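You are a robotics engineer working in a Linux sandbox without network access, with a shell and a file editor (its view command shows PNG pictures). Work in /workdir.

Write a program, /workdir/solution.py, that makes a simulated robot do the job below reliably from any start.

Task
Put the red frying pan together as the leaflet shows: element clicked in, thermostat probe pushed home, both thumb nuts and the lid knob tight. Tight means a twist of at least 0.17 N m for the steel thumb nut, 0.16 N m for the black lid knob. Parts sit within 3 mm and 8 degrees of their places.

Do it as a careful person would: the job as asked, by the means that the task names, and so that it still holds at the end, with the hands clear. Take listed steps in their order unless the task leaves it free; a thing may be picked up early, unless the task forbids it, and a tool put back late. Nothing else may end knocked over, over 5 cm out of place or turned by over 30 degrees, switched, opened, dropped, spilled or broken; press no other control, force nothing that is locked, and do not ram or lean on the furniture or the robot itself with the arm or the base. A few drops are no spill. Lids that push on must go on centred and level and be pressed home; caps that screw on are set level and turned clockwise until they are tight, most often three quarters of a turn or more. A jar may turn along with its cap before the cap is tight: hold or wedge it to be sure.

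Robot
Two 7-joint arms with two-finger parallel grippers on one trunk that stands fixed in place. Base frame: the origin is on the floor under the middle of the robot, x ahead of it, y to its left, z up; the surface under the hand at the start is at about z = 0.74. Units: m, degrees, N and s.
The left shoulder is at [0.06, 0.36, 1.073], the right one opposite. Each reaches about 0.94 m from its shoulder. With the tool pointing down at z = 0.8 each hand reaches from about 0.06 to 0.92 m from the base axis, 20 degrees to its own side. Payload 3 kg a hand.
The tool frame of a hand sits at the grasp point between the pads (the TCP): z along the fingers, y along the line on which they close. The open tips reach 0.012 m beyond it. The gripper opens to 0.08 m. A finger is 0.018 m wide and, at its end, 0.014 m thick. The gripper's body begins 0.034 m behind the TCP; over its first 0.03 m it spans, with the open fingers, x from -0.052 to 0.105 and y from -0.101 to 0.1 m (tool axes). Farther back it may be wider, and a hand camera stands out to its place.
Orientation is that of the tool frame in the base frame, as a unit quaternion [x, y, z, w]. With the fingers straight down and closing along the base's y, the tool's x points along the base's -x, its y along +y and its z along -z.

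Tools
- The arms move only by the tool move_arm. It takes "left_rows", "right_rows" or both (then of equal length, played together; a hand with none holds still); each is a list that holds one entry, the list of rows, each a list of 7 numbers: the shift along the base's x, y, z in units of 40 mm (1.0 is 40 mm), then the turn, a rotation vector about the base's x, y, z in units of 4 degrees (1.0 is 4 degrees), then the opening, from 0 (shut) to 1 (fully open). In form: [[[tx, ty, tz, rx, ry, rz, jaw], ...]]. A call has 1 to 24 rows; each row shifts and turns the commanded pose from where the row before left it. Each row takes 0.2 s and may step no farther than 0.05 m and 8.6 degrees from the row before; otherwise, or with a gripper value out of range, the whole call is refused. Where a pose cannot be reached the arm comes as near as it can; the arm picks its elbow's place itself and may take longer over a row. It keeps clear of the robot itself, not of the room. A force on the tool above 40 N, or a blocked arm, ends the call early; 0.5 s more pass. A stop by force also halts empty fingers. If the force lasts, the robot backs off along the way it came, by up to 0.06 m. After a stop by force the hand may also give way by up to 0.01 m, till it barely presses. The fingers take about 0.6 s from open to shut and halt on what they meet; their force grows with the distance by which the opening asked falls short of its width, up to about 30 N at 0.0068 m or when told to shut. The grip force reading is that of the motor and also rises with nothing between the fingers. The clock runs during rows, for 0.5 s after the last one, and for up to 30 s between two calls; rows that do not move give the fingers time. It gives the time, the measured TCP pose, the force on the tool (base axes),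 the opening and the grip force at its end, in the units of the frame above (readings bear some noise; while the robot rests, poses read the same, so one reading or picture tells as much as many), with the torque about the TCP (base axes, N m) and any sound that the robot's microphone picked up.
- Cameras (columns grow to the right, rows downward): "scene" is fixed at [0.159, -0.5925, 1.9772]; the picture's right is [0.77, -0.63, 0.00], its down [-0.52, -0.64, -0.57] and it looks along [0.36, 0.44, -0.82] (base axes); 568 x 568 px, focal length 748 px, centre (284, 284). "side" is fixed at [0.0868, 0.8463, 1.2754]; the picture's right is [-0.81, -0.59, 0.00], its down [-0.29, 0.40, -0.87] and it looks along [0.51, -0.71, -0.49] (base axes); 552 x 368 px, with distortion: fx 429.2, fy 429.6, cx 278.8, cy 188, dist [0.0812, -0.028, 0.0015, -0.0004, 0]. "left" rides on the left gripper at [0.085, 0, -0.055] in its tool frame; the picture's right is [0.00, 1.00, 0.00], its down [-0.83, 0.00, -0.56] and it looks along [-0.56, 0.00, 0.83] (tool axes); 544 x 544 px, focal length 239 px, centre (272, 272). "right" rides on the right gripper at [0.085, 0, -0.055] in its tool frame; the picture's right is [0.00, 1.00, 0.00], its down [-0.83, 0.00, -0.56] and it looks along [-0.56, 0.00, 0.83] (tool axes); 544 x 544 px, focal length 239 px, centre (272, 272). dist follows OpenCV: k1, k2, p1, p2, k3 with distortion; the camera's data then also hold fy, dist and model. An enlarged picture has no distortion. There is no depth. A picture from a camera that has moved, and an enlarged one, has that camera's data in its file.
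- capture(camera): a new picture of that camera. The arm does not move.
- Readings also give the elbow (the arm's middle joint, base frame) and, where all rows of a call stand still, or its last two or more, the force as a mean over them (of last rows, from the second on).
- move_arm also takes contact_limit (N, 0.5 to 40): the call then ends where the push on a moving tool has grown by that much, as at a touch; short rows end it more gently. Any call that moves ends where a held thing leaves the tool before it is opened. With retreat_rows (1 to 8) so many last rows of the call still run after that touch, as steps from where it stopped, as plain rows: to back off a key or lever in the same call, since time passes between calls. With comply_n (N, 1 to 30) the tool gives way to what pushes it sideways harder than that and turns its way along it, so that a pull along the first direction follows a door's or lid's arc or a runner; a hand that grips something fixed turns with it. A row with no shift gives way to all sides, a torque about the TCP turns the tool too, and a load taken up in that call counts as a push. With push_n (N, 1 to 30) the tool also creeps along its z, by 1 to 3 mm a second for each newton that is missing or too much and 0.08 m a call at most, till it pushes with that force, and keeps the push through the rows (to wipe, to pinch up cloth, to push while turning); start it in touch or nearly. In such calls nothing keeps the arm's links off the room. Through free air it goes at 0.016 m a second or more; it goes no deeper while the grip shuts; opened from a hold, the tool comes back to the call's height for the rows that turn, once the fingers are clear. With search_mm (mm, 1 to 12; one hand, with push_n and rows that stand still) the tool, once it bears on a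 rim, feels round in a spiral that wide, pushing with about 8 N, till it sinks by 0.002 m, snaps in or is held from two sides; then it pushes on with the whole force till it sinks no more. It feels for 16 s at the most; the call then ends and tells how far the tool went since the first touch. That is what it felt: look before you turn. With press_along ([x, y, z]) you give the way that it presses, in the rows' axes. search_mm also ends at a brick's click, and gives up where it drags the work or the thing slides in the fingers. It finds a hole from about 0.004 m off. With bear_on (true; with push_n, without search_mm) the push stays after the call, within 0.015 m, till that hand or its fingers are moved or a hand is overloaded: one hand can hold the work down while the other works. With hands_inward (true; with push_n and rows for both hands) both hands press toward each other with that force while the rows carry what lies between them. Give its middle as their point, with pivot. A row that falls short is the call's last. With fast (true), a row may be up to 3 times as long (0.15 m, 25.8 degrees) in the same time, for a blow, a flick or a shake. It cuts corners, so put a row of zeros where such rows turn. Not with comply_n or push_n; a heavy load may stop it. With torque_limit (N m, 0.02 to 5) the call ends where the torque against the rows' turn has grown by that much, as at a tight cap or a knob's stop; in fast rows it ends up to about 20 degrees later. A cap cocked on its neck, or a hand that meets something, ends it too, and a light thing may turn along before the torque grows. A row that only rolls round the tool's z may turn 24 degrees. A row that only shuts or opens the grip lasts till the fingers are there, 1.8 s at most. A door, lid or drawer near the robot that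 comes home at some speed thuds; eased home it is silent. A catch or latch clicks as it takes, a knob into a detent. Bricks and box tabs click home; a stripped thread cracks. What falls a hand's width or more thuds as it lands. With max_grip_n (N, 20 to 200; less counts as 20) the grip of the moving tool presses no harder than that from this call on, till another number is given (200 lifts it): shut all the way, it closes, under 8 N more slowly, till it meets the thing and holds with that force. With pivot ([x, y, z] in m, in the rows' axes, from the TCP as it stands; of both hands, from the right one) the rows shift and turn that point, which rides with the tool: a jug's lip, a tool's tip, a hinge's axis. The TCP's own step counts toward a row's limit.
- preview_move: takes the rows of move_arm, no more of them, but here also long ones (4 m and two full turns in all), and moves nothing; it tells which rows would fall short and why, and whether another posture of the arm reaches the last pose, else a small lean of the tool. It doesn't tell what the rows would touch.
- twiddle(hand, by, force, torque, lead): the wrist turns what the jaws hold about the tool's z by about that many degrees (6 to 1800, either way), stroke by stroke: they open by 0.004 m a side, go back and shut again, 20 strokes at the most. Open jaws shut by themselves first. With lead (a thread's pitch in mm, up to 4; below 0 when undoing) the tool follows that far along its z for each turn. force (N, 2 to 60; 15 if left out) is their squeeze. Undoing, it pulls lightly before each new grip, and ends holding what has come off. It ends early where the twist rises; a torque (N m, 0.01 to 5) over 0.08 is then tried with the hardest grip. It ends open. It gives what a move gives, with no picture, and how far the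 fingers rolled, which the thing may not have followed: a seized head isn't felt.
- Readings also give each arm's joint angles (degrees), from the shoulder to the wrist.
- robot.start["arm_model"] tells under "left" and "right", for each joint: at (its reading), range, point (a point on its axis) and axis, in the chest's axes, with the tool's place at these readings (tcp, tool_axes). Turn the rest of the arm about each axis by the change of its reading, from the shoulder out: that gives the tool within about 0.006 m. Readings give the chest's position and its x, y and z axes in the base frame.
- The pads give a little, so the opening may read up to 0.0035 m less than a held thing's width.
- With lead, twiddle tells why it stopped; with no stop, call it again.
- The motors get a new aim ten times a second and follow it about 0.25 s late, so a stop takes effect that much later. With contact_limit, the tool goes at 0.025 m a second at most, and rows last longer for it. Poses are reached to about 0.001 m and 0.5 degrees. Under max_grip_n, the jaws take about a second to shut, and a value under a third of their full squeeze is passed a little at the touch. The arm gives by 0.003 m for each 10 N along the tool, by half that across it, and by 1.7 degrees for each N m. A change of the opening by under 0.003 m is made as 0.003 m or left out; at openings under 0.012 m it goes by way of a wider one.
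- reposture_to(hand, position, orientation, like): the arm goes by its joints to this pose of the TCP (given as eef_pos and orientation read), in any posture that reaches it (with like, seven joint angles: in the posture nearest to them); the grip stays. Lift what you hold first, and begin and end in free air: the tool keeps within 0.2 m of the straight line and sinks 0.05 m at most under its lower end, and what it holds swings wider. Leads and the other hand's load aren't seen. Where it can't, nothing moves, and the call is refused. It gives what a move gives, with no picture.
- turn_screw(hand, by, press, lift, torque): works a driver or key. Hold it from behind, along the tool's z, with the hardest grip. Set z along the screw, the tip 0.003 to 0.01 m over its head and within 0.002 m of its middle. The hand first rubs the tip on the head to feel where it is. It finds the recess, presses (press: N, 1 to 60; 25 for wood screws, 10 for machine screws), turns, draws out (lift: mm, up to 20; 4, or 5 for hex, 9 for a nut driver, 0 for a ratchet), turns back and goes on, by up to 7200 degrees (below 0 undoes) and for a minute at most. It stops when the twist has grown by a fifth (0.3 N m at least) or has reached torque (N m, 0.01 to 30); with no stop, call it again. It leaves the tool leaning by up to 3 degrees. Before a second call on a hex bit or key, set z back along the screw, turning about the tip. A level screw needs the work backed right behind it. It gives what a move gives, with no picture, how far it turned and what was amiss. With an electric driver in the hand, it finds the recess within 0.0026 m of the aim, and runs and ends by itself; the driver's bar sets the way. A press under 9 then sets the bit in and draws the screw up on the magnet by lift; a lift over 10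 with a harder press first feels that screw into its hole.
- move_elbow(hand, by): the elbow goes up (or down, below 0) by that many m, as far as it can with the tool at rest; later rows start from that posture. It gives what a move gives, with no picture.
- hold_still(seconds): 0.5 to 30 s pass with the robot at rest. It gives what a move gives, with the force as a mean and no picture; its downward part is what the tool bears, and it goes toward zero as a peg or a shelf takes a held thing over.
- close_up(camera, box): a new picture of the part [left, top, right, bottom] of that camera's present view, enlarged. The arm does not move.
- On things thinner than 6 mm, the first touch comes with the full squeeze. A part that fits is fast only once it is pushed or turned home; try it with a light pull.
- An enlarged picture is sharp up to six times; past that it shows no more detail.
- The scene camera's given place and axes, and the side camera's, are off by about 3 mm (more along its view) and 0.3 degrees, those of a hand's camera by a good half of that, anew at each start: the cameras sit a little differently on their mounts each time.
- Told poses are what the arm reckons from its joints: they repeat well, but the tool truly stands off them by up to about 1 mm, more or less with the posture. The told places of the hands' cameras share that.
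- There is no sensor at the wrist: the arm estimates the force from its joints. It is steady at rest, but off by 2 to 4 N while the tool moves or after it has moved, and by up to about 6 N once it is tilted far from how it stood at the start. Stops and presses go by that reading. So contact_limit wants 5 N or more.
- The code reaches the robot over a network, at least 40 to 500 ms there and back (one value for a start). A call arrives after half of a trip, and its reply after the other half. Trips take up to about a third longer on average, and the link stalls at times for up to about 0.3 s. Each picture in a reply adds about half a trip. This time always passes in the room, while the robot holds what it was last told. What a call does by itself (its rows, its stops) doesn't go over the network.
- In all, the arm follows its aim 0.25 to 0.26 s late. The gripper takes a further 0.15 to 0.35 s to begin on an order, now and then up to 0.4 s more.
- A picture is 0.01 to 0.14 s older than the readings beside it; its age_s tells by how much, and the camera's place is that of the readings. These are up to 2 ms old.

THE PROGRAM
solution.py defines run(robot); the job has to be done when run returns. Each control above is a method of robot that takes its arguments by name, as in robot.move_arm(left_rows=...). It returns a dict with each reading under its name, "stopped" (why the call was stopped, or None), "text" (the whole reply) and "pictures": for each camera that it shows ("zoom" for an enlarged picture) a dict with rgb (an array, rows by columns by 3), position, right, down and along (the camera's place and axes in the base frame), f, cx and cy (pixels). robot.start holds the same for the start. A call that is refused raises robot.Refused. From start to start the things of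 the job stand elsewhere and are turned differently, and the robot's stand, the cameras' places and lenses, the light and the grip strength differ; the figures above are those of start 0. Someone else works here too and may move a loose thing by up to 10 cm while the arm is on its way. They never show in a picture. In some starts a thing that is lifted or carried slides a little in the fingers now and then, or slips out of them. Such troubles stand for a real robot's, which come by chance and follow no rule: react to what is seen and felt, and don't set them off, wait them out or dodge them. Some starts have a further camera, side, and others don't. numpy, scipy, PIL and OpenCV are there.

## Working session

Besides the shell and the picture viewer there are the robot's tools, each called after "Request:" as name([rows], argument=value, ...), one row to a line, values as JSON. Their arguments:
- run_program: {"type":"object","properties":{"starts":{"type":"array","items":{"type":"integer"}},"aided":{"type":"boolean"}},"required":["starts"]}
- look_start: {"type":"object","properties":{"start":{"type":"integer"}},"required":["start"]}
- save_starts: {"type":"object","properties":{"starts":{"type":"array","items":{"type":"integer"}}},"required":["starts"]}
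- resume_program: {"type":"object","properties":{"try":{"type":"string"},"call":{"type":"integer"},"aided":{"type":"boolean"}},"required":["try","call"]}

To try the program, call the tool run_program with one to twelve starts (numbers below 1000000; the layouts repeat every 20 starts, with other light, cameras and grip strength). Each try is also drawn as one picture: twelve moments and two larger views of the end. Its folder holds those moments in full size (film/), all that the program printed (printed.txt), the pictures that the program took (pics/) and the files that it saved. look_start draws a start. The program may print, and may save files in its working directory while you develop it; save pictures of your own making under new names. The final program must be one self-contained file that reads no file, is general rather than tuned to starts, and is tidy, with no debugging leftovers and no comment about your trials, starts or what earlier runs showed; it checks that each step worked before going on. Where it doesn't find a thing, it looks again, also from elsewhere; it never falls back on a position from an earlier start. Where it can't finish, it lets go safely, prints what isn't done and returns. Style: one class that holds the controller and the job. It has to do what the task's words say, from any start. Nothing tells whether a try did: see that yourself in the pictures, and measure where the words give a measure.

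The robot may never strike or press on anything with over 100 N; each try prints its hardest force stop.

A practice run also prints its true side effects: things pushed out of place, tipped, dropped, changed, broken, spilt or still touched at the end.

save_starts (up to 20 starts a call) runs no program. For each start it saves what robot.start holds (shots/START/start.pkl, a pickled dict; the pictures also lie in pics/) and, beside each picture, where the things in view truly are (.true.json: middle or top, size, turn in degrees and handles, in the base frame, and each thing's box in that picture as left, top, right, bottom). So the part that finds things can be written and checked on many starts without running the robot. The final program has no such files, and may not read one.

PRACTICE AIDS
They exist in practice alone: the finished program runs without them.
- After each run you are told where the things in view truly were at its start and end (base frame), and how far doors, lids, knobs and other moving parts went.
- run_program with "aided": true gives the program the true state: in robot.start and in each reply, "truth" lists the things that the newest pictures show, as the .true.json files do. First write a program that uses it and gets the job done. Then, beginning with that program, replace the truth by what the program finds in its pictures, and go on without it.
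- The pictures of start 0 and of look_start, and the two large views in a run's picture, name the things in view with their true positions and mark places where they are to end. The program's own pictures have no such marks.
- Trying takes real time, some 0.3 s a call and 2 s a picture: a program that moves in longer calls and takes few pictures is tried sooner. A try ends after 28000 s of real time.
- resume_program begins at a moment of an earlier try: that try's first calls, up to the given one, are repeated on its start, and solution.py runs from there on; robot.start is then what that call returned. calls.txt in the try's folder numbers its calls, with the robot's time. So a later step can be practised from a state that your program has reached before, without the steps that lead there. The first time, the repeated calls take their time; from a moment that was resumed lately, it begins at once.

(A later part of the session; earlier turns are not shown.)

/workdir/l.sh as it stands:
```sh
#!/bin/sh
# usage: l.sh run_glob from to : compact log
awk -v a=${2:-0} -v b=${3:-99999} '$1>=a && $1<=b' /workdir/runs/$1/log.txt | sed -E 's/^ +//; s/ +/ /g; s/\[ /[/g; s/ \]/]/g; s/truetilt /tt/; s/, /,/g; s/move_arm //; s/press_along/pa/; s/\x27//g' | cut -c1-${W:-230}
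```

```bash
cd /workdir && cat dev/log.py dev/full.py dev/t_m.py dev/build.py; ls dev runs; df -h . | tail -1; du -sh runs
```

```text
import pickle, time, traceback
np.set_printoptions(precision=1,suppress=True,linewidth=200)
NAMES={'stand':'stand','dish':'reflector','element':'element','pan':'red pan','handle':'handle','nut':'nut','lid':'glass','knob':'knob','probe':'probe','tray':'tray','leaflet':'leaflet'}
OFF={'stand':(0,37.5),'handle':(-19,0),'probe':(0,-11.5),'leaflet':(0,-96.5)}
def true_pose(kind,t):
    z=t['foot_top_z'][0]*1000+(2 if kind=='handle' else 0)
    return frame(t['centre'][0]*1000,t['centre'][1]*1000,z,t['yaw'])@frame(*OFF.get(kind,(0,0)))
def show(p): return f"{p[:3,3]} y{yaw_of(p):.1f} t{tilt_of(p):.1f}"
class Counted:
    def __init__(s,r): s.r=r; s.n=0; s.start=r.start; s.Refused=r.Refused; s.truth=r.start.get('truth') or []; s.t=0; s.first=s.truth
    def __getattr__(s,name):
        def call(**a):
            s.n+=1; rep=getattr(s.r,name)(**a)
            if rep.get('truth'): s.truth=rep['truth']
            s.t=rep.get('time_s',s.t); return rep
        return call
class PanAssembler(PanAssembler):
    def __init__(s,robot):
        s.out=open('log.txt','w'); s.records=[]; s.sup=[]; s.t0=time.time()
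        super().__init__(Counted(robot))
    def log(s,*a): print(f"{s.robot.n:4d} {s.robot.t:5.0f}",*a,file=s.out,flush=True)
    def err(s,kind,pose):
        T=[(true_pose(kind,t),t) for t in s.robot.truth if kind in NAMES and NAMES[kind] in t['name']]
        if not T: return ''
        p,t=min(T,key=lambda e:norm((e[0]-pose)[:3,3]))
        return f"err {(pose-p)[:3,3]} y{wrap(yaw_of(pose)-yaw_of(p),SHAPES[kind].period or 1e-6):.1f} truetilt {t['tilt']}"
    def command(s,name,**a):
        try: r=super().command(name,**a)
        except Setback as e: s.log('  REFUSED',e); raise
        h=a.get('hand') or ('left' if 'left_rows' in a else 'right')
        if r['stopped'] or r.get('heard') or name!='move_arm' or 'push_n' in a:
            s.log('   >',name,h[0],{k:(np.round(v,2).tolist() if k=='press_along' else v) for k,v in a.items() if 'rows' not in k and k!='hand'},show(s.tool(h)),'F',np.round(r[h+'_ft_force'],1).tolist(),'T',np.round(r[h+'_wrist_torque'],2).tolist(),'w',round(s.opening(h),1),'STOP:'+str(r['stopped'])[13:90] if r['stopped'] else '',
              {k:v for k,v in r.items() if not k.startswith(('left_','right_','chest','stopped in')) and k not in('text','pictures','stopped','time_s','truth') and 'joints allow' not in k} or '')
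        return r
    def make_view(s,hand,picture):
        v=super().make_view(hand,picture); v.n=s.robot.n; v.truth=s.robot.truth; return v
    def keep(s,what,views,**d):
        s.records.append(dict(what=what,n=s.robot.n,views=[{k:x for k,x in vars(v).items() if k not in('rgb','tone')} for v in views],**d))
        pickle.dump(s.records,open('records.pkl','wb'))
    def fit(s,*a,**k):
        p,sup=super().fit(*a,**k); s.sup.append(sup); return p,sup
    def measure(s,views,name,pose,*a,**k):
        s.sup=[]; p=None
        try: p=super().measure(views,name,pose,*a,**k); return p
        finally:
            s.keep('measure',views,name=name,pose=pose,a=[x for x in a if not callable(x)],k=k,result=p,held=s.held,load=s.load and s.load.kind)
            s.log('  M',name,[v.n for v in views],f"sup {max(s.sup[1::2]):.2f}/{len(s.sup)//2}",'FAILED' if p is None else f"{show(p)} d{(p-pose)[:3,3]} {s.err(name,p)}")
    def find(s,views,kind,count,known,floor=None,around=None):
        ps=super().find(views,kind,count,known,floor,around)
        s.keep('find',views,kind=kind,count=count,known=[dict(vars(t)) for t in known],floor=floor,around=around,result=ps,first=s.robot.first)
        keep=s.robot.truth; s.robot.truth=[t for v in views for t in v.truth]
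        s.log('  find',kind,count,[show(p)+' '+s.err(kind,p) for p in ps]); s.robot.truth=keep; return ps
    def calibrate(s,hand):
        ok=super().calibrate(hand); d=inverse(CAMERA_MOUNT)@s.mount[hand]; s.log('calibrate',hand,ok,d[:3,3],rotation_between(np.eye(4),d)*10); return ok
    def fetch(s,thing,route):
        s.log(' fetch',thing.kind,route.hand,'grip',show(route.grip.pose),'w',route.grip.width); super().fetch(thing,route)
    def check_load(s,hand):
        super().check_load(hand); d=s.grip.pose@s.held; s.log('  held off',d[:3,3],rotation_between(np.eye(4),d),'w',round(s.opening(hand),1))
    def touch_down(s,hand,goal,lead):
        r=super().touch_down(hand,goal,lead); s.log('  touch_down',round(r,1),'xy',(s.load_pose()-goal)[:2,3]); return r
    def let_go(s,hand):
        s.log('  let_go',show(s.load_pose())); super().let_go(hand)
    def set_aside(s,thing,*a):
        s.log('set_aside',thing.kind,show(thing.pose)); r=super().set_aside(thing,*a); s.log(' aside',r,show(thing.pose)); return r
    def drag_stand(s,shift): s.log('drag',shift); super().drag_stand(shift)
    def back_off(s): s.log('BACK_OFF'); super().back_off()
    def locate(s,thing): s.log('LOCATE',thing.kind,show(thing.pose)); return super().locate(thing)
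    def inspect(s,thing,step):
        r=super().inspect(thing,step); s.log(' inspect',step.name,r,s.misplacement(thing,step),'tilt',round(tilt_of(thing.pose),1)); return r
    def persist(s,action,*a,**k):
        def logged(*a):
            s.log('==',action.__name__,a[1].name if len(a)>1 else '',f'real {time.time()-s.t0:.0f}')
            try: return action(*a)
            except Setback as e: s.log('SETBACK',e); raise
        return super().persist(logged,*a,**k)
    def work(s):
        try: super().work()
        except Exception: s.log(traceback.format_exc()); raise
        s.log('END',f'real {time.time()-s.t0:.0f}')
import sys,pickle,time,glob,json,numpy as np,cv2
exec(compile(''.join(open('/workdir/src/'+p).read() for p in('a_head.py','b_arm.py','c_vision.py','d_plan.py','e_job.py')),'src','exec'))
np.set_printoptions(precision=1,suppress=True,linewidth=170)
NAMES={'stand':'stand','dish':'reflector','element':'element','pan':'red pan','handle':'handle','nut':'nut','lid':'glass','knob':'knob','probe':'probe','tray':'tray','leaflet':'leaflet'}
OFF={'stand':(0,37.5),'handle':(-19,0),'probe':(0,-11.5),'leaflet':(0,-96.5)}
def true_pose(kind,t):
    z=t['foot_top_z'][0]*1000+(2 if kind=='handle' else 0)
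    return frame(t['centre'][0]*1000,t['centre'][1]*1000,z,t['yaw'])@frame(*OFF.get(kind,(0,0)))
def load_sv(s): return pickle.load(open(glob.glob(f'/workdir/runs/00[78]_start{s}/sv.pkl')[0],'rb'))
def show(p): return f"{p[:3,3]} yaw {yaw_of(p):.1f} tilt {tilt_of(p):.1f}"
def blank():
    r=SimpleNamespace(start={f'{h}_grip_width':.08 for h in HANDS}); return PanAssembler(r)
def true_things(s):
    return [new_thing(k,true_pose(k,t)) for t in load_sv(s)[1] for k in NAMES if NAMES[k] in t['name']]
def grid(ims,cols,out):
    ims=list(ims)
    while len(ims)%cols: ims.append(ims[0]*0)
    cv2.imwrite(out,np.vstack([np.hstack(ims[i:i+cols]) for i in range(0,len(ims),cols)]))
def load_pic(path):
    d=json.load(open(path+'.json')); d['rgb']=cv2.imread(path+'.png')[:,:,::-1].copy(); return d
def draw(v,view,form,pose,k=1.0,gain=0.7):
    im=cv2.resize((255*(view.rgb[:,:,::-1]/255)**gain).astype(np.uint8),None,fx=k,fy=k,interpolation=cv2.INTER_CUBIC)
    e,_=v.edges_in_view(view,form,pose)
    if len(e):
        n,w,s,px=v.match_edges(view,e,0.6)
        for (u,x),ww,ss in zip((v.project(view,e[:,:3])+0.5)*k-0.5,w,s):
            cv2.circle(im,(int(u*8),int(x*8)),8,(0,255,0) if abs(ww)<max(.8*px,.4) and ss>.45 else (0,0,255),-1,cv2.LINE_AA,3)
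    return im
def records(run): return pickle.load(open(glob.glob(f'/workdir/runs/{run}')[0]+'/records.pkl','rb'))
@lru_cache(None)
def picfiles(run):
    d=glob.glob(f'/workdir/runs/{run}')[0]
    fs=sorted([p for p in glob.glob(d+'/pics/*.png') if not p.split('/')[-1].startswith('000_')],key=lambda p:int(p.split('/')[-1].split('_')[0]))
    ns=[int(l.split()[0]) for l in open(d+'/calls.txt') if l.split()[-1] in('capture','close_up')]
    return dict(zip(ns,fs))
def revive(run,meta):
    f=picfiles(run)[meta['n']]
    rgb=cv2.imread(f)[:,:,::-1].astype(np.float32); blur=0.6 if meta['f']<1.5*CAMERA_F else 1.0
    meta=dict({'screens':[]},**meta)
    return SimpleNamespace(rgb=rgb,tone=cv2.GaussianBlur(np.sqrt(rgb+4.0),(0,0),blur),**meta)
def blank():
    r=SimpleNamespace(start={f'{h}_grip_width':.08 for h in HANDS}); return PanAssembler(r)

def best_of(s,views,form,expected,spread,anchor,trials=30):
    best=(0,expected); anchor=frame(*apply(expected,form.middle)) if anchor is None else anchor
    for trial in range(trials):
        d=s.chance.normal(0.0,np.minimum(spread,(3.5,3.5,6.0,10.0,10.0,2.0)))*(trial>0)
        pose=anchor@frame(*d[:3])@turned(d[3:])@inverse(anchor)@expected
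        for reach in (5.0,1.5): pose,sup=s.fit(views,form,expected,reach,spread,anchor,pose)
        if sup>best[0]: best=(sup,pose)
    print('best',round(best[0],2),show(best[1])); return best[1]
"usage: run n1 n2 ... : draws measure records ending at call n"
from full import *
run=sys.argv[1]; ims=[]; s=blank()
for rec in records(run):
    if rec['what']=='measure' and str(rec['n']) in sys.argv[2:]:
        views=[revive(run,m) for m in rec['views']]; form=SHAPES[rec['name']]
        for v in views: s.mount[v.hand]=inverse(v.tool)@v.camera
        pose=rec['result']
        if pose is None:
            a=list(rec['a'])+[STANDING,None][len(rec['a']):]; pose=s.measure(views,rec['name'],rec['pose'],a[0],a[1],0.01,40) if 0 else best_of(s,views,form,rec['pose'],a[0],a[1])
        for v in views:
            im=draw(s,v,form,pose,k=544/v.size); cv2.putText(im,f"{v.n} {rec['name']}",(5,20),0,0.6,(0,255,255),2); ims.append(im)
grid(ims,min(3,len(ims)),'/workdir/pics/t.png')
import sys
parts=sys.argv[1:]
open('/workdir/solution.py','w').write(''.join(open('/workdir/'+p).read() for p in parts))
dev:
base.py
build.py
cal.py
cal2.py
calout.pkl
clear2.py
d1.py
d2.py
d3.py
d4.py
dims.py
fit.py
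full.py
geo.py
layouts.py
log.py
m1.py
mont.py
offline.py
only_survey.py
t1.py
t_cal.py
t_cal2.py
t_d.py
t_f2.py
t_find.py
t_m.py
t_plan.py
t_survey.py
t_v.py
x1.py
x10.py
x11.py
x2.py
x3.py
x4.py
x5.py
x6.py
x7.py
x8.py
x9.py
x_common.py

runs:
002_start0
003_start9
004_start9
005_start11
005_start12
005_start17
005_start5
006_start9
007_start20
007_start21
007_start22
007_start23
007_start24
007_start25
007_start26
007_start27
007_start28
007_start29
008_start30
008_start31
008_start32
008_start33
008_start34
008_start35
008_start36
008_start37
008_start38
008_start39
009_start9
010_start9
011_start9
012_start9
013_start9
014_start9
015_start9
016_start9
017_start9
018_start9
019_start9
020_start9
021_start9
022_start9
023_start9
024_start9
025_start9
026_start9
027_start0
028_start9
029_start40
029_start41
029_start42
029_start43
029_start44
029_start45
029_start46
029_start47
029_start48
029_start49
030_start47
031_start47
032_start42
032_start44
/dev/vda        252G  2.6G   79G   4% /
1.1G	runs
```

```bash
cd /workdir && W=260 ./l.sh 032_start44 0 400
```

```text
2 0 calibrate right True [0.7 -0.5 0.7] [-0.1 0.2 -0.4]
5 5 calibrate left True [0.1 0.6 1.7] [-0.1 0.2 0.7]
5 5 == take_stock real 5
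18 34 find tray 2 [[521.9 372.2 741.4] y91.3 t0.1 err [-1.1 -1.8 1.4] y0.3 tt0,[515.4 -259.3 742.2] y89.8 t0.1 err [0.4 0.7 2.2] y-0.2 truetilt 0]
18 34 find stand 1 [[457.7 39.4 741.7] y178.6 t0.0 err [0.3 -1.1 1.7] y-0.4 tt0]
18 34 find leaflet 1 [[756.9 96.1 740.7] y-96.3 t0.0 err [0.7 -0.6 0.7] y0.7 tt0]
18 34 find pan 1 [[598. 374.7 743.3] y91.4 t0.0 err [-1. -1.3 -0.7] y0.4 tt0]
18 34 find lid 1 [[590.6 -297.6 745.3] y-0.0 t0.0 err [0.6 0.4 1.3] y-0.0 tt0]
18 34 find dish 1 [[422.1 426.2 744.7] y0.0 t0.0 err [-0.9 -0.8 0.7] y0.0 tt0]
18 34 find element 1 [[433.6 293.9 743.8] y91.7 t0.0 err [-0.4 -1.1 -0.2] y0.7 tt0]
18 34 find handle 2 [[380.4 -180.6 744.7] y80.0 t0.0 err [1.7 0.1 0.7] y-0.0 tt0,[470.2 -154.8 745.1] y-89.5 t0.0 err [-0.8 0.2 1.1] y0.5 truetilt 0]
18 34 find knob 1 [[429.2 -337.2 739.5] y0.0 t0.0 err [1.2 -2.2 -4.5] y0.0 tt0]
18 34 find probe 1 [[414.7 -275.5 743.5] y-90.6 t0.0 err [0.2 -0.5 -0.5] y-0.6 tt0]
18 34 find nut 2 [[610.2 -74.5 740.9] y-0.0 t0.0 err [0.2 -0.5 0.9] y-0.0 tt0,[651.4 -181.8 745.5] y-0.0 t0.0 err [0.4 0.2 1.5] y-0.0 truetilt 0]
18 34 == place_stand real 70
22 70 M stand [20,22] sup 0.86/2 [457.4 39.4 741.8] y178.5 t0.0 d[-0.3 0. 0.] err [0.1 -1.1 1.8] y-0.5 tt0
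22 70 == clear_the_way real 92
22 70 == fit_part dish real 93
27 85 M socket [25,27] sup 1.00/1 [456.6 39.8 740.4] y178.7 t0.7 d[-0.9 0.4 -1.4] 
27 85 fetch dish left grip [0. 65.6 20.5] y-0.0 t19.0 w 3.2
29 90 M dish [29] sup 0.97/1 [422.3 427. 743.9] y-45.0 t0.4 d[0.2 0.8 -0.8] err [-0.7 -0. -0.1] y-0.0 tt0
31 93 M dish [29,31] sup 0.94/1 [422.4 426.9 743.8] y-45.0 t0.2 d[0.1 -0.1 -0.1] err [-0.6 -0.1 -0.2] y-0.0 tt0
36 102 M dish [36] sup 0.90/1 [422.8 428.5 774.7] y-45.2 t3.5 d[0.3 1.1 -3.] err [-0.2 -0.5 5.7] y0.0 tt4
36 102 held off [-1.3 1.5 -3.7] [3.5 -0. -0.4] w 2.4
38 108 M dish [38] sup 0.87/5 [458.1 36.9 830.] y-61.3 t14.9 d[1.3 -1.1 -8.] err [1.1 0.9 24.] y-0.0 tt15
38 108 held off [0.3 0.8 -11.7] [6.1 -1.1 -0.4] w 1.8
42 118 touch_down -3.2 xy [-0.7 1.]
42 118 let_go [455.7 40.3 781.2] y-61.7 t11.9
48 126 M dish [46,48] sup 0.78/7 [455.8 38.5 769.8] y-61.7 t0.2 d[-0.6 -0.8 -0.5] err [-1.2 0.5 -0.2] y0.0 tt0
48 126 inspect dish True [0.6 0.8 -0.5] tilt 0.2
48 126 == fit_part element real 145
52 135 M socket [50,52] sup 0.99/1 [456.4 39.7 740.2] y178.7 t0.5 d[-0. 0.3 -0.2] 
52 135 fetch element left grip [0. 0. 23.5] y-0.0 t0.0 w 19.5
54 140 M element [54] sup 0.98/1 [433.9 294.5 743.6] y-88.7 t0.1 d[0.3 0.6 -0.1] err [-0.1 -0.5 -0.4] y0.3 tt0
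56 143 M element [54,56] sup 0.90/1 [433.7 294.4 744.] y-88.7 t0.3 d[-0.2 -0.1 0.4] err [-0.3 -0.6 0.] y0.3 tt0
61 153 M element [61] sup 0.90/1 [433.4 293.9 779.] y-88.9 t0.1 d[0.2 0.1 0.2] err [-0.6 -1.1 -0.] y0.1 tt0
61 153 held off [-0.2 0.1 0.7] [0.1 -0.1 0.3] w 19.6
63 158 M element [63] sup 0.71/10 [456.9 38. 808.4] y-1.6 t0.9 d[-0. -0.3 -0.1] err [-0.1 -0. 0.4] y-0.6 tt0
63 158 held off [-0.2 -0.2 0.6] [-0.5 -0. -0.1] w 19.6
67 166 > l {contact_limit: 6.0} [456.3 39.2 805.5] y-1.6 t0.4 F [-1.7,2.1,-3.2] T [-0.18,-0.13,0.11] w 19.6 STOP:w 5 (left hand): the force on the tool changed by as much as was asked; the c 
67 166 touch_down 8.6 xy [-0.4 -0.2]
68 184 > l {push_n: 8.0,pa: [0.0,0.0,-1.0],search_mm: 4.0} [453.1 45.3 797.4] y-1.6 t0.0 F [-2.2,-3.4,5.0] T [0.0,0.01,0.04] w 19.6 {the left tool went since the first touch: [-0.0039,0.006,0.0001]}
69 186 > l {push_n: 15.0,pa: [0.0,0.0,-1.0]} [453.3 45.1 797.2] y-1.5 t0.0 F [-5.3,-0.7,14.9] T [0.02,0.08,0.05] w 19.6 
70 189 > l {push_n: 22.0,pa: [0.0,0.0,-1.0]} [452.8 44.9 796.] y-1.6 t0.0 F [-6.7,-0.4,20.9] T [0.09,0.09,0.05] w 19.6 {heard: snap}
70 189 let_go [452.6 44.7 773.1] y-1.7 t0.5
77 200 M element [75,77] sup 0.91/1 [452.2 44.4 773.4] y-1.5 t0.1 d[-4.4 5.1 -0.6] err [-0.8 -0.6 0.4] y-0.5 tt0
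81 206 M stand [79,81] sup 0.73/9 [452. 44.3 740.4] y178.5 t0.0 d[-4.6 5. 0.2] err [-1.3 -1.2 0.4] y-0.5 tt0
81 206 inspect element True [-0.2 -0.1 -0.7] tilt 0.1
81 206 == fit_part pan real 233
85 217 M element [83,85] sup 0.97/1 [452.3 44.9 772.9] y-1.5 t0.2 d[0.1 0.4 -0.5] err [-0.7 -0.1 -0.1] y-0.5 tt0
85 217 fetch pan left grip [53.5 -63.7 32.] y-140.0 t6.0 w 3.2
87 223 M pan [87] sup 0.97/1 [597.9 375.3 742.7] y91.4 t0.2 d[-0.1 0.5 -0.7] err [-1.1 -0.7 -1.3] y0.4 tt0
89 226 M pan [87,89] sup 0.83/4 [597.8 375.2 743.2] y91.4 t0.1 d[-0.1 -0.1 0.5] err [-1.2 -0.8 -0.8] y0.4 tt0
96 240 M pan [96] sup 0.74/9 [598.9 373.1 777.9] y93.0 t0.6 d[0.4 -1.4 -0.4] err [-1.1 -0.9 0.9] y0.0 tt1
96 240 held off [-1.5 -1.6 -0.4] [-0. -0.6 1.8] w 3.2
98 246 M pan [98] sup 0.69/11 [452.3 45.1 829.7] y-1.7 t0.3 d[0.1 0.5 -0.1] err [-0.7 1.1 -0.3] y-0.7 tt0
98 246 held off [-1.4 -1.1 -0.5] [-0.1 -0.7 1.3] w 3.2
101 254 > l {contact_limit: 6.0} [504.7 -20.7 829.1] y-143.1 t6.7 F [-0.7,1.5,-4.3] T [-0.46,-0.13,-0.06] w 3.2 STOP:w 8 (left hand): the force on the tool changed by as much as was asked; the c 
101 254 touch_down -0.2 xy [0.7 0.2]
101 254 let_go [452.8 45. 797.6] y-1.7 t0.2
107 264 M pan [105,107] sup 0.83/4 [453.9 44.1 796.6] y-1.5 t0.3 d[1.7 -0.6 -1.3] err [-0.1 0.1 -1.4] y-0.5 tt0
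107 264 inspect pan True [-1.7 0.6 -1.3] tilt 0.3
107 264 == fit_part first handle real 291
113 280 M lug [111,113] sup 0.81/5 [452.9 44.4 799.3] y-1.6 t1.0 d[-1. 0.3 2.7] 
113 280 fetch handle right grip [0. 0. 23.] y180.0 t0.0 w 39.7
115 286 M handle [115] sup 0.99/1 [470. -155. 744.6] y-90.1 t0.2 d[-0.2 -0.2 -0.5] err [-1. 0. 0.6] y-0.1 tt0
117 289 M handle [115,117] sup 0.95/1 [470. -154.9 744.7] y-90.1 t0.6 d[-0. 0. 0.1] err [-1. 0.1 0.7] y-0.1 tt0
124 301 M handle [124] sup 0.95/1 [469.3 -155. 779.4] y-90.1 t0.2 d[-0.5 -0.2 -0.3] err [-0.7 -0. 1.4] y-0.1 tt0
124 301 held off [-0.2 -0. -1.] [-0.2 0.7 -0.] w 39.6
126 307 M handle [126] sup 0.85/3 [565. 40.4 873.2] y-1.3 t0.3 d[-0.1 -0.2 0.1] err [0. -0.9 1.2] y-0.3 tt0
126 307 held off [-0.2 -0.2 -1.] [-0.4 0.9 0.2] w 39.6
130 316 > r {contact_limit: 6.0} [565.6 41.3 844.1] y178.1 t1.1 F [-1.2,0.3,0.6] T [-0.09,-0.21,0.07] w 39.6 STOP:w 14 (right hand): the force on the tool changed by as much as was asked; the 
130 316 touch_down 1.9 xy [0.5 0.4]
130 316 let_go [565.8 41.2 820.1] y-1.7 t0.1
136 325 M handle [134,136] sup 0.83/4 [564.2 41. 818.2] y-1.8 t1.4 d[-1.1 0.2 -0.] err [0.2 -0.6 0.2] y0.2 tt0
136 325 inspect first handle True [-1.1 0.2 -0.] tilt 1.4
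136 325 == fit_part second handle real 357
140 333 M lug [138,140] sup 0.67/20 [453.4 43.6 798.7] y178.5 t0.8 d[-0. -0.2 0.9] 
140 333 fetch handle right grip [0. 0. 23.] y-0.0 t0.0 w 39.7
142 339 M handle [142] sup 0.96/1 [379.7 -180.7 744.8] y80.0 t0.4 d[-0.7 -0.1 0.1] err [1. 0. 0.8] y0.0 tt0
144 342 M handle [142,144] sup 0.88/2 [379.8 -180.7 745.] y80.0 t0.3 d[0. 0. 0.3] err [1.1 0. 1.] y-0.0 tt0
149 352 M handle [149] sup 0.90/1 [379.9 -180.6 779.1] y79.9 t0.2 d[0.2 0.2 -1.] err [1.2 0.1 1.1] y-0.1 tt0
149 352 held off [0.1 -0. -0.9] [-0.1 -0.5 -0.] w 39.6
151 357 M handle [151] sup 0.97/1 [341.4 47. 872.6] y178.5 t0.1 d[0.3 0. 0.1] err [0.4 1.4 0.6] y-0.5 tt0
151 357 held off [-0.2 -0.1 -0.8] [-0.1 -0.2 -0.1] w 39.6
153 364 > r {contact_limit: 6.0} [341.4 46.8 842.] y178.5 t0.3 F [-0.9,0.2,0.5] T [0.0,-0.1,-0.02] w 39.6 STOP:w 15 (right hand): the force on the tool changed by as much as was asked; the 
153 364 touch_down 0.5 xy [0.8 0.3]
153 364 let_go [341.7 46.8 818.2] y178.4 t0.0
159 373 M handle [157,159] sup 0.85/3 [342.2 47.2 819.5] y178.9 t4.6 d[1.3 0.6 1.8] err [1.2 0.5 4.5] y-0.1 tt4
159 373 inspect second handle True [-1.2 -0.7 1.8] tilt 4.6
159 373 == fit_part first nut real 414
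163 383 M handle [161,163] sup 0.87/2 [564.3 40.9 818.3] y-1.6 t0.3 d[0.6 0.2 0.6] err [0.3 -0.8 0.3] y0.4 tt0
163 383 M stud [161,163] sup 0.92/4 [565.3 40.9 854.2] y-1.6 t1.5 d[-0.2 0.1 0.5] 
163 383 fetch nut right grip [0. 0. 15.] y-0.0 t0.0 w 23.7
165 388 M nut [165] sup 1.00/1 [610.1 -73.9 740.2] y105.0 t0.0 d[-0. 0.6 -0.8] err [0.1 0.1 0.2] y-0.0 tt0
167 391 M nut [165,167] sup 1.00/1 [609.9 -74.5 740.9] y105.0 t0.6 d[-0.3 -0.5 0.7] err [-0.1 -0.5 0.9] y0.0 tt0
173 402 M nut [173] sup 1.00/1 [609.4 -74. 775.9] y105.0 t0.1 d[-0.3 0.5 -0.9] err [-0.6 1. 0.9] y-0.0 tt0
173 402 held off [0.9 -0. -0.4] [-0.1 -0.9 -0.2] w 24.0
175 406 M nut [175] sup 1.00/1 [565.2 42.2 879.] y28.2 t0.5 d[-0. -0. -0.] err [0.2 0.2 1.] y0.0 tt0
175 406 held off [0.8 -0.1 -0.4] [-0.1 -0.8 -0.2] w 24.0
178 413 > r {contact_limit: 6.0} [564.9 41. 863.5] y28.4 t0.7 F [0.3,0.6,0.5] T [-0.04,-0.06,0.06] w 24.0 STOP:w 6 (right hand): the force on the tool changed by as much as was asked; the 
178 413 touch_down -0.3 xy [0.2 0.3]
178 413 let_go [565.5 41.3 848.1] y28.2 t0.2
182 419 M nut [182] sup 1.00/1 [565. 41.1 848.] y28.2 t0.1 d[-0.5 -0.2 -0.1] err [0. 0.1 -0.] y-0.0 tt0
184 422 M nut [182,184] sup 0.89/16 [564.9 41.1 849.1] y28.2 t0.5 d[-0.1 -0. 1.1] err [-0.1 0.1 1.1] y0.0 tt0
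187 491 > twiddle r {by: 900.0,lead: 1.0,torque: 0.3} [563.4 41.1 861.3] y27.8 t0.7 F [-0.9,0.1,-1.2] T [-0.21,-0.03,-0.23] w 38.2 {fingers rolled: 900.0,strokes: 7}
188 556 > twiddle r {by: 900.0,lead: 1.0,torque: 0.3} [565.1 40.4 859.5] y27.7 t0.8 F [0.1,0.6,-1.2] T [-0.05,0.01,0.1] w 37.8 {fingers rolled: 900.0,strokes: 7}
189 594 > twiddle r {by: 900.0,lead: 1.0,torque: 0.3} [566.4 39.7 859.1] y4.8 t1.0 F [-0.4,0.3,-0.9] T [-0.15,-0.02,-0.08] w 37.8 STOP:the wrist rose to the torque asked for {fingers rolled: 381.0,strokes: 5}
194 602 M nut [192,194] sup 0.87/2 [566.5 39.8 842.6] y28.2 t0.4 d[1.3 -1.2 0.2] err [0.5 -0.2 0.6] y0.0 tt0
194 602 inspect first nut True [1.3 -1.2 0.2] tilt 0.4
194 602 == fit_part second nut real 762
198 610 M handle [196,198] sup 0.80/6 [343.2 48.4 819.5] y177.6 t3.6 d[0.6 0.7 -1.1] err [1.2 1. 4.5] y-0.4 tt4
198 610 M stud [196,198] sup 0.93/1 [342.3 49.3 853.3] y177.2 t0.4 d[1.3 1.3 1.2] 
198 610 fetch nut right grip [0. 0. 15.] y-0.0 t0.0 w 23.7
200 615 M nut [200] sup 1.00/1 [651.1 -181.1 743.9] y15.0 t0.2 d[-0.3 0.7 -1.5] err [0.1 0.9 -0.1] y0.0 tt0
202 618 M nut [200,202] sup 0.90/1 [651.1 -181.6 744.9] y15.0 t0.6 d[0. -0.5 1.] err [0.1 0.4 0.9] y-0.0 tt0
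207 628 M nut [207] sup 0.95/1 [650.5 -181.8 779.8] y15.1 t0.2 d[0.2 0.2 -0.8] err [-0.5 0.2 0.8] y0.0 tt0
207 628 held off [-0.2 0.1 -0.7] [0.7 -0.1 0.1] w 23.6
209 633 M nut [209] sup 1.00/1 [343.3 49.7 878.] y87.4 t0.3 d[-0. 0.2 -0.1] err [0.3 0.7 1.] y0.0 tt1
209 633 held off [-0. 0.1 -0.8] [0.7 -0.1 0.1] w 23.6
213 641 > r {contact_limit: 6.0} [342. 49.2 863.8] y86.9 t0.8 F [-0.6,-0.6,1.0] T [-0.01,-0.03,-0.05] w 23.6 STOP:w 6 (right hand): the force on the tool changed by as much as was asked; the 
213 641 touch_down 0.5 xy [-0.2 -0.1]
213 641 let_go [342.1 49.1 848.] y87.0 t0.1
217 647 M nut [217] sup 1.00/1 [342.1 48.8 848.1] y87.0 t0.2 d[0.1 -0.3 0.1] err [0.1 -0.2 0.1] y0.0 tt0
219 650 M nut [217,219] sup 0.94/1 [342.1 48.7 848.6] y87.0 t0.4 d[-0.1 -0.1 0.5] err [0.1 -0.3 0.6] y-0.0 tt0
224 721 > twiddle r {by: 900.0,lead: 1.0,torque: 0.3} [342.4 49.2 860.9] y86.5 t0.7 F [-1.0,0.0,-0.7] T [0.07,-0.17,0.05] w 37.8 {fingers rolled: 900.0,strokes: 7}
225 784 > twiddle r {by: 900.0,lead: 1.0,torque: 0.3} [342.2 48.6 857.8] y85.4 t1.5 F [0.1,1.0,-1.6] T [-0.14,-0.03,-0.15] w 37.8 {fingers rolled: 900.0,strokes: 7}
226 836 > twiddle r {by: 900.0,lead: 1.0,torque: 0.3} [341.8 48.6 855.7] y110.0 t1.7 F [-0.4,0.3,-0.3] T [-0.05,-0.11,0.08] w 37.6 STOP:the wrist rose to the torque asked for {fingers rolled: 512.0,strokes: 6}
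231 843 M nut [229,231] sup 1.00/1 [342. 49.1 842.2] y87.0 t0.5 d[-0.3 -0.2 0.7] err [-0. 0.1 0.2] y-0.0 tt0
231 843 inspect second nut True [0.3 0.2 0.7] tilt 0.5
231 843 == fit_part lid real 1156
235 849 M rim [233,235] sup 0.83/4 [454.2 45.3 798.4] y-2.8 t0.1 d[0.1 1.5 1.1] 
235 849 fetch lid right grip [0. 0. 38.] y-0.0 t0.0 w 27.5
237 854 M lid [237] sup 1.00/1 [590.1 -297.5 744.] y45.0 t0.1 d[-0.5 0. -1.2] err [0.1 0.5 0.] y-0.0 tt0
239 857 M lid [237,239] sup 0.90/1 [590.1 -297.6 744.2] y45.0 t0.2 d[-0. -0. 0.1] err [0.1 0.4 0.2] y-0.0 tt0
244 867 M lid [244] sup 0.89/1 [589.6 -297.9 779.4] y45.0 t0.1 d[0.1 -0.1 -0.1] err [-0.4 0.1 0.4] y-0.0 tt0
244 867 held off [-0. -0.2 -0.3] [-0.3 -0.2 -0.1] w 27.6
246 873 M lid [246] sup 0.91/1 [454.3 45.7 867.9] y86.8 t0.2 d[-0. 0. 0.] err [0.3 0.7 0.9] y-0.0 tt0
246 873 held off [-0. -0.2 -0.3] [-0.3 0. -0.1] w 27.6
250 881 > r {contact_limit: 6.0} [454. 45.4 875.3] y86.9 t0.2 F [-0.4,0.2,-3.5] T [-0.07,-0.01,0.12] w 27.6 STOP:w 7 (right hand): the force on the tool changed by as much as was asked; the 
250 881 touch_down -0.8 xy [-0. 0.]
250 881 let_go [454.1 45.4 837.] y86.8 t0.1
256 890 M lid [254,256] sup 0.92/1 [454.3 45.5 837.2] y86.8 t0.2 d[0.2 0.1 -0.6] err [0.3 0.5 0.2] y0.0 tt0
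256 890 inspect lid True [0.2 0.1 -0.6] tilt 0.2
256 890 == fit_part knob real 1204
260 897 M lid [258,260] sup 0.80/5 [454.5 45.6 837.] y86.8 t0.2 d[0.1 0.1 -0.2] err [0.5 0.6 0.] y-0.0 tt0
260 897 fetch knob right grip [0. 0. 25.] y-0.0 t0.0 w 38.0
262 902 M knob [262] sup 1.00/1 [428.1 -334.1 744.5] y60.0 t0.9 d[-1.1 3.1 5.] err [0.1 0.9 0.5] y-0.0 tt0
264 905 M knob [262,264] sup 0.99/1 [428.4 -334.5 745.2] y60.0 t0.9 d[0.3 -0.4 0.7] err [0.4 0.5 1.2] y-0.0 tt0
269 914 M knob [269] sup 0.97/1 [428.2 -335.2 780.7] y60.0 t0.6 d[-0.4 -0.3 -0.1] err [0.2 -0.2 1.7] y-0.0 tt0
269 914 held off [-0.4 0.2 0.3] [0.9 0.9 -0.3] w 38.0
271 920 M knob [271] sup 1.00/1 [453.2 46.4 911.8] y86.5 t1.5 d[-0.5 0. -0.7] err [-0.8 0.4 1.8] y-0.0 tt2
271 920 held off [-0.4 0.7 -0.3] [2.6 0.5 -0.3] w 37.8
275 928 > r {contact_limit: 6.0} [454.3 46.1 913.5] y86.7 t2.9 F [-1.1,0.7,-0.1] T [-0.23,-0.23,0.07] w 37.8 STOP:w 4 (right hand): the force on the tool changed by as much as was asked; the 
275 928 touch_down 8.4 xy [0.4 0.4]
276 945 > r {push_n: 8.0,pa: [0.0,0.0,-1.0],search_mm: 4.0} [451.2 45.3 906.4] y87.8 t3.0 F [3.8,-3.9,7.4] T [0.16,-0.12,0.08] w 38.0 {the right tool went since the first touch: [-0.0031,-0.0006,0.0]}
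276 945 let_go [451.8 45.2 881.1] y87.5 t0.4
281 953 M knob [281] sup 1.00/1 [452. 44.5 880.7] y87.5 t0.7 d[0.2 -0.7 -0.4] err [-0. -0.5 0.7] y0.0 tt0
283 956 M knob [281,283] sup 0.81/5 [452.3 46.4 880.9] y87.5 t4.5 d[0.3 1.9 0.2] err [0.3 1.4 0.9] y-0.0 tt0
287 1029 > twiddle r {by: 900.0,lead: 1.0,torque: 0.3} [452.5 42.9 912.9] y86.9 t4.3 F [-1.7,0.1,-1.3] T [-0.02,-0.35,-0.01] w 58.4 {fingers rolled: 900.0,strokes: 7}
288 1063 > twiddle r {by: 900.0,lead: 1.0,torque: 0.3} [452.6 42.4 919.4] y93.2 t4.1 F [-0.8,0.1,-0.7] T [-0.16,-0.13,0.05] w 0.0 STOP: on nothing {fingers rolled: 220.0,strokes: 3}
289 1065 > r {} [453.6 44.9 919.] y89.5 t1.8 F [-0.6,1.6,0.2] T [-0.06,-0.21,-0.02] w 8.6 STOP:w 3 (right hand): the force on the tool passed its limit at 67 N (the reading {stops so far: 1,the hardest at 67 N}
289 1065 SETBACK the right hand was stopped on its way
289 1065 BACK_OFF
290 1067 == fit_part knob real 1527
292 1069 M knob [292] sup 1.00/1 [453.8 45.2 878.] y87.5 t0.6 d[1.5 -1.2 1.4] err [-0.2 0.2 1.] y0.0 tt0
294 1072 M knob [292,294] sup 0.82/5 [454.3 47.1 878.] y87.5 t4.7 d[0.6 1.8 -0.] err [0.3 2.1 1.] y0.0 tt0
297 1143 > twiddle r {by: 900.0,lead: 1.0,torque: 0.3} [452.9 43.2 911.5] y86.5 t5.0 F [-0.7,-0.1,-0.5] T [-0.05,-0.01,0.09] w 58.8 {stops so far: 1,the hardest at 67 N,fingers rolled: 900.0,strokes: 7}
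298 1152 > twiddle r {by: np.float64(87.86998535962994),lead: 1.0,torque: 0.3} [453. 42.6 912.2] y-1.2 t4.7 F [-0.2,0.5,-0.8] T [-0.06,-0.08,0.14] w 56.6 {stops so far: 1,the hardest at 67 N,fingers rolled: 88.0,strokes: 2}
303 1163 > r {push_n: 18.0,pa: [0.0,0.0,-1.0]} [454.4 47. 901.8] y87.9 t0.2 F [-6.5,-4.9,17.1] T [-0.28,-0.01,0.03] w 38.2 {stops so far: 1,the hardest at 67 N}
304 1164 > r {push_n: 18.0,pa: [0.0,0.0,-1.0]} [454.4 47. 901.7] y87.9 t0.2 F [-7.3,-5.6,19.1] T [-0.28,-0.01,0.04] w 38.2 {stops so far: 1,the hardest at 67 N}
305 1166 > r {push_n: 18.0,pa: [0.0,0.0,-1.0]} [454.4 47. 901.7] y87.9 t0.2 F [-6.7,-5.0,17.0] T [-0.26,-0.03,0.03] w 38.2 {stops so far: 1,the hardest at 67 N}
306 1167 > r {push_n: 18.0,pa: [0.0,0.0,-1.0]} [454.4 47. 901.7] y87.9 t0.2 F [-6.4,-5.1,17.1] T [-0.24,0.0,0.04] w 38.2 {stops so far: 1,the hardest at 67 N}
307 1168 > r {push_n: 18.0,pa: [0.0,0.0,-1.0]} [454.4 47. 901.7] y87.9 t0.2 F [-7.2,-5.5,19.1] T [-0.26,0.0,0.03] w 38.2 {stops so far: 1,the hardest at 67 N}
308 1177 > r {push_n: 18.0,torque_limit: 0.55} [455.9 47. 901.2] y48.9 t0.5 F [-3.9,-4.9,18.9] T [-0.14,0.08,0.31] w 38.2 {stops so far: 1,the hardest at 67 N}
309 1178 > r {push_n: 18.0,pa: [0.0,0.0,-1.0]} [455.9 47.1 901.3] y48.8 t0.6 F [-3.9,-5.1,18.4] T [-0.13,0.02,0.29] w 38.2 {stops so far: 1,the hardest at 67 N}
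310 1179 > r {push_n: 18.0,pa: [0.0,0.0,-1.0]} [455.9 47.1 901.2] y48.7 t0.6 F [-4.2,-5.4,18.5] T [-0.1,-0.03,0.26] w 38.2 {stops so far: 1,the hardest at 67 N}
311 1180 > r {push_n: 18.0,pa: [0.0,0.0,-1.0]} [455.9 47.1 901.3] y48.7 t0.6 F [-3.7,-4.4,16.3] T [-0.1,-0.07,0.26] w 38.2 {stops so far: 1,the hardest at 67 N}
312 1181 > r {push_n: 18.0,pa: [0.0,0.0,-1.0]} [455.9 47.1 901.2] y48.7 t0.6 F [-4.1,-5.4,18.5] T [-0.09,0.01,0.2] w 38.2 {stops so far: 1,the hardest at 67 N}
319 1192 M knob [317,319] sup 0.81/5 [453.8 45.8 877.9] y87.5 t2.5 d[-0.6 0.3 1.3] err [-0.2 0.8 0.9] y0.0 tt0
319 1192 inspect knob True [0.2 0.6 1.3] tilt 2.5
319 1192 == fit_part probe real 1800
324 1205 M port [322,324] sup 0.73/9 [452.5 45.6 738.5] y178.0 t0.9 d[0.1 -0.5 -2.9] 
324 1205 fetch probe left grip [0. -5. 21.5] y90.0 t0.0 w 43.7
326 1213 M probe [326] sup 0.86/3 [413.6 -274.9 742.6] y-90.0 t0.1 d[-1.1 0.6 -0.9] err [-0.9 0.1 -1.4] y0.0 tt0
328 1216 M probe [326,328] sup 0.75/8 [414. -274.8 742.7] y-89.9 t1.0 d[0.4 0.1 0.1] err [-0.5 0.2 -1.3] y0.1 tt0
335 1230 M probe [335] sup 0.88/2 [414.6 -274.4 777.4] y-89.9 t0.1 d[0.7 0.2 -0.4] err [0.1 0.6 -1.6] y0.1 tt0
335 1230 held off [-0. 0.9 -0.4] [-1.3 0. -0.5] w 43.6
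338 1238 M probe [338] sup 0.53/50 [460.1 218.5 790.2] y177.7 t1.3 d[-0. 1.2 -0.9] err [-1.3 0.1 0.2] y-0.3 tt2
338 1238 held off [0. -0.3 -1.3] [-2.5 -0.3 0.1] w 43.6
340 1244 > l {contact_limit: 6.0} [459.9 223.4 789.6] y-92.7 t2.9 F [-0.6,-0.6,-2.3] T [0.09,0.09,0.19] w 43.6 STOP:w 5 (left hand): the force on the tool changed by as much as was asked; the c {stops so far: 1,the hardest at 67 N}
340 1244 touch_down 1.3 xy [0.1 -0.4]
342 1250 > l {push_n: 8.0,pa: [-0.05,-1.0,-0.0]} [458.4 194.1 789.5] y-92.5 t2.8 F [-0.7,9.5,-0.3] T [-0.28,0.28,0.28] w 43.6 {stops so far: 1,the hardest at 67 N}
342 1250 let_go [458.3 188.3 766.9] y177.5 t0.2
348 1260 M probe [346,348] sup 0.59/20 [458.3 189. 766.7] y177.1 t0.8 d[-0. -0.1 0.9] err [-1.3 0.5 -1.3] y0.1 tt0
352 1272 M stand [350,352] sup 0.47/20 FAILED
352 1272 SETBACK the pictures dont show the stand where it was expected
352 1272 BACK_OFF
353 1279 LOCATE pan [453.1 44.9 795.9] y-2.8 t0.0
355 1282 find pan 1 []
368 1311 find pan 1 []
381 1342 find pan 1 []
381 1342 BACK_OFF
382 1349 LOCATE pan [453.1 44.9 795.9] y-2.8 t0.0
384 1352 find pan 1 []
397 1381 find pan 1 []
```

```bash
cd /workdir && cat dev/x_common.py | head -80; grep -l -i probe dev/x*.py; ls -la runs/032_start44 | head -20; tail -5 runs/032_start44/calls.txt
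```

```text
import pickle
np.set_printoptions(precision=1,suppress=True,linewidth=170)
NAMES={'stand':'stand','dish':'reflector','element':'element','pan':'red pan','handle':'handle','nut':'nut','lid':'glass','knob':'knob','probe':'probe','tray':'tray'}
OFF={'stand':(0,37.5),'handle':(-19,0),'probe':(0,-11.5)}
def true_pose(kind,t):
    z=t['foot_top_z'][0]*1000+(2 if kind=='handle' else 0)
    return frame(t['centre'][0]*1000,t['centre'][1]*1000,z,t['yaw'])@frame(*OFF.get(kind,(0,0)))
def show(p): return f"{p[:3,3]} yaw {yaw_of(p):.1f} tilt {tilt_of(p):.1f}"
class X(PanAssembler):
    def command(s,name,**a):
        r=super().command(name,**a)
        h=a.get('hand') or ('left' if 'left_rows' in a else 'right')
        if r['stopped'] or s.verbose or name!='move_arm' or len(a)>1:
            print('  >',name,{k:v for k,v in a.items() if 'rows' not in k},show(s.tool(h)),'F',s.force(h),'T',np.round(r[h+'_wrist_torque'],2).tolist(),'w',round(s.opening(h),1),'g',r[h+'_finger_force'],'STOP:'+str(r['stopped'])[13:90] if r['stopped'] else '',
              {k:v for k,v in r.items() if not k.startswith(('left_','right_','chest','stopped in')) and k not in('text','pictures','stopped','time_s','truth') and 'joints allow' not in k})
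        return r
    verbose=False
    def truths(s,kind=None,cam='scene'):
        T=s.robot.capture(camera=cam)['truth']
        return T if kind is None else [t for t in T if NAMES[kind] in t['name']]
    def report(s,*kinds,cam='scene'):
        T=s.truths(cam=cam)
        for t in T:
            if any(NAMES[k] in t['name'] for k in kinds): print('  T',t['name'],t['centre'],t['yaw'],t['tilt'],t['foot_top_z'])
    def view_pose(s,point,height,yaw,ahead=0):
        "camera above point (ahead = how far the point lies ahead of nadir)"
        return frame(*point,yaw)@frame(85-ahead,0,height-55)@DOWN
    def over(s,h,pose,z=960,**k):
        a=s.tool(h).copy(); b=pose.copy(); a[2,3]=max(a[2,3],z); b[2,3]=max(b[2,3],z)
        return s.move(h,a,b,pose,rest=2,**k)
    def meas(s,h,kind,pose,views=(),**k):
        f=SHAPES[kind]; v=s.close_up(h,apply(pose,f.middle),f.radius+6)
        p,sup=s.fit([*views,v],f,pose,**k); print('  M',kind,show(p),round(sup,2)); s.v=v; return p
    def exact(s,h,pose):
        s.move(h,pose,step=15,rest=2)
        for _ in range(2):
            if norm((s.tool(h)-pose)[:3,3])>0.6: s.move(h,pose,rest=1)
    def begin(s):
        for h in HANDS:
            if s.opening(h)<79: s.set_jaw(h,80,rest=4)
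            s.calibrate(h)
    def g(s,k,cam='scene',i=0):
        return true_pose(k,s.truths(k,cam)[i])
    def inhand(s,h,kind,held,**k):
        p=s.meas(h,kind,s.tool(h)@held,reach=4,rise=4,lean=4); held=inverse(s.tool(h))@p; print('  grasp',show(inverse(held))); return held
    def grab(s,h,width):
        rows=[]; w=s.jaw[h]
        while w>width-1 and w>12:
            w=max(width+1,w-8) if w>width+1.1 else w-3; s.jaw[h]=w; rows+=s.still(h,1)
        s.jaw[h]=0; s.play(h,rows+s.still(h,2)); print('  grabbed',round(s.opening(h),1),s.reading[h+'_finger_force'],s.force(h))
    def pick(s,h,kind,p,G,width,extra=14):
        s.over(h,shifted(p@G,[0,0,90]))
        p=s.meas(h,kind,p); s.set_jaw(h,width+extra,0)
        s.exact(h,shifted(p@G,[0,0,30])); s.move(h,p@G,step=5,rest=1,contact_limit=8)
        s.grab(h,width); held=inverse(s.tool(h))@p
        s.move(h,shifted(s.tool(h),[0,0,40]),step=10,rest=2); print('  F',s.force(h),s.reading[h+'_wrist_torque'])
        return s.inhand(h,kind,held)
    def inhand(s,h,kind,held,**k):
        f=SHAPES[kind]; v=s.close_up(h,apply(s.tool(h)@held,f.middle),f.radius+10); s.v=v; best=(None,-1); rng=np.random.default_rng(0)
        for i in range(40):
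            d=np.eye(4) if i==0 else frame(rng.normal()*2,0,rng.normal()*3+2)@turned([rng.normal()*(6 if kind in('pan','dish') else 1),rng.normal()*7,0])
            p,sup=s.fit([v],f,v.tool@d@held,reach=5,rise=5,lean=5); p,sup=s.fit([v],f,p,reach=2,rise=5,lean=5)
            if sup>best[1]: best=p,sup
            if sup>.85: break
        held=inverse(v.tool)@best[0]; print('  inhand',kind,show(best[0]),round(best[1],2),i,'grasp',show(inverse(held))); return held
dev/x6.py
dev/x_common.py
total 1740
drwxr-xr-x  4 agent agent    4096 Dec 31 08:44 .
drwxr-xr-x 64 agent agent    4096 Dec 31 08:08 ..
-rw-r--r--  1 agent agent    9836 Jan  1  1970 calls.txt
drwxr-xr-x  2 agent agent    4096 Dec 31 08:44 film
-rw-r--r--  1 agent agent 1207233 Jan  1  1970 film.png
-rw-r--r--  1 agent agent   22389 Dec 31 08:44 log.txt
drwxr-xr-x  2 agent agent   12288 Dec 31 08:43 pics
-rw-r--r--  1 agent agent     302 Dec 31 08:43 printed.txt
-rw-r--r--  1 agent agent  416930 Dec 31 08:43 records.pkl
-rw-r--r--  1 agent agent   84532 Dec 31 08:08 solution.py
466 1547.6 s capture
467 1551.0 s move_arm
468 1551.4 s capture
469 1557.6 s move_arm
470 1562.0 s move_arm
```

```bash
cd /workdir && for r in 018 019 020 021 022 023 024 025 026; do echo "=== $r"; wc -l runs/${r}_start9/printed.txt; done; grep -n -i -B1 -A25 probe runs/02[2-6]_start9/printed.txt | cut -c1-220 | head -120
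```

```text
=== 018
23 runs/018_start9/printed.txt
=== 019
37 runs/019_start9/printed.txt
=== 020
20 runs/020_start9/printed.txt
=== 021
66 runs/021_start9/printed.txt
=== 022
30 runs/022_start9/printed.txt
=== 023
42 runs/023_start9/printed.txt
=== 024
63 runs/024_start9/printed.txt
=== 025
30 runs/025_start9/printed.txt
=== 026
23 runs/026_start9/printed.txt
```

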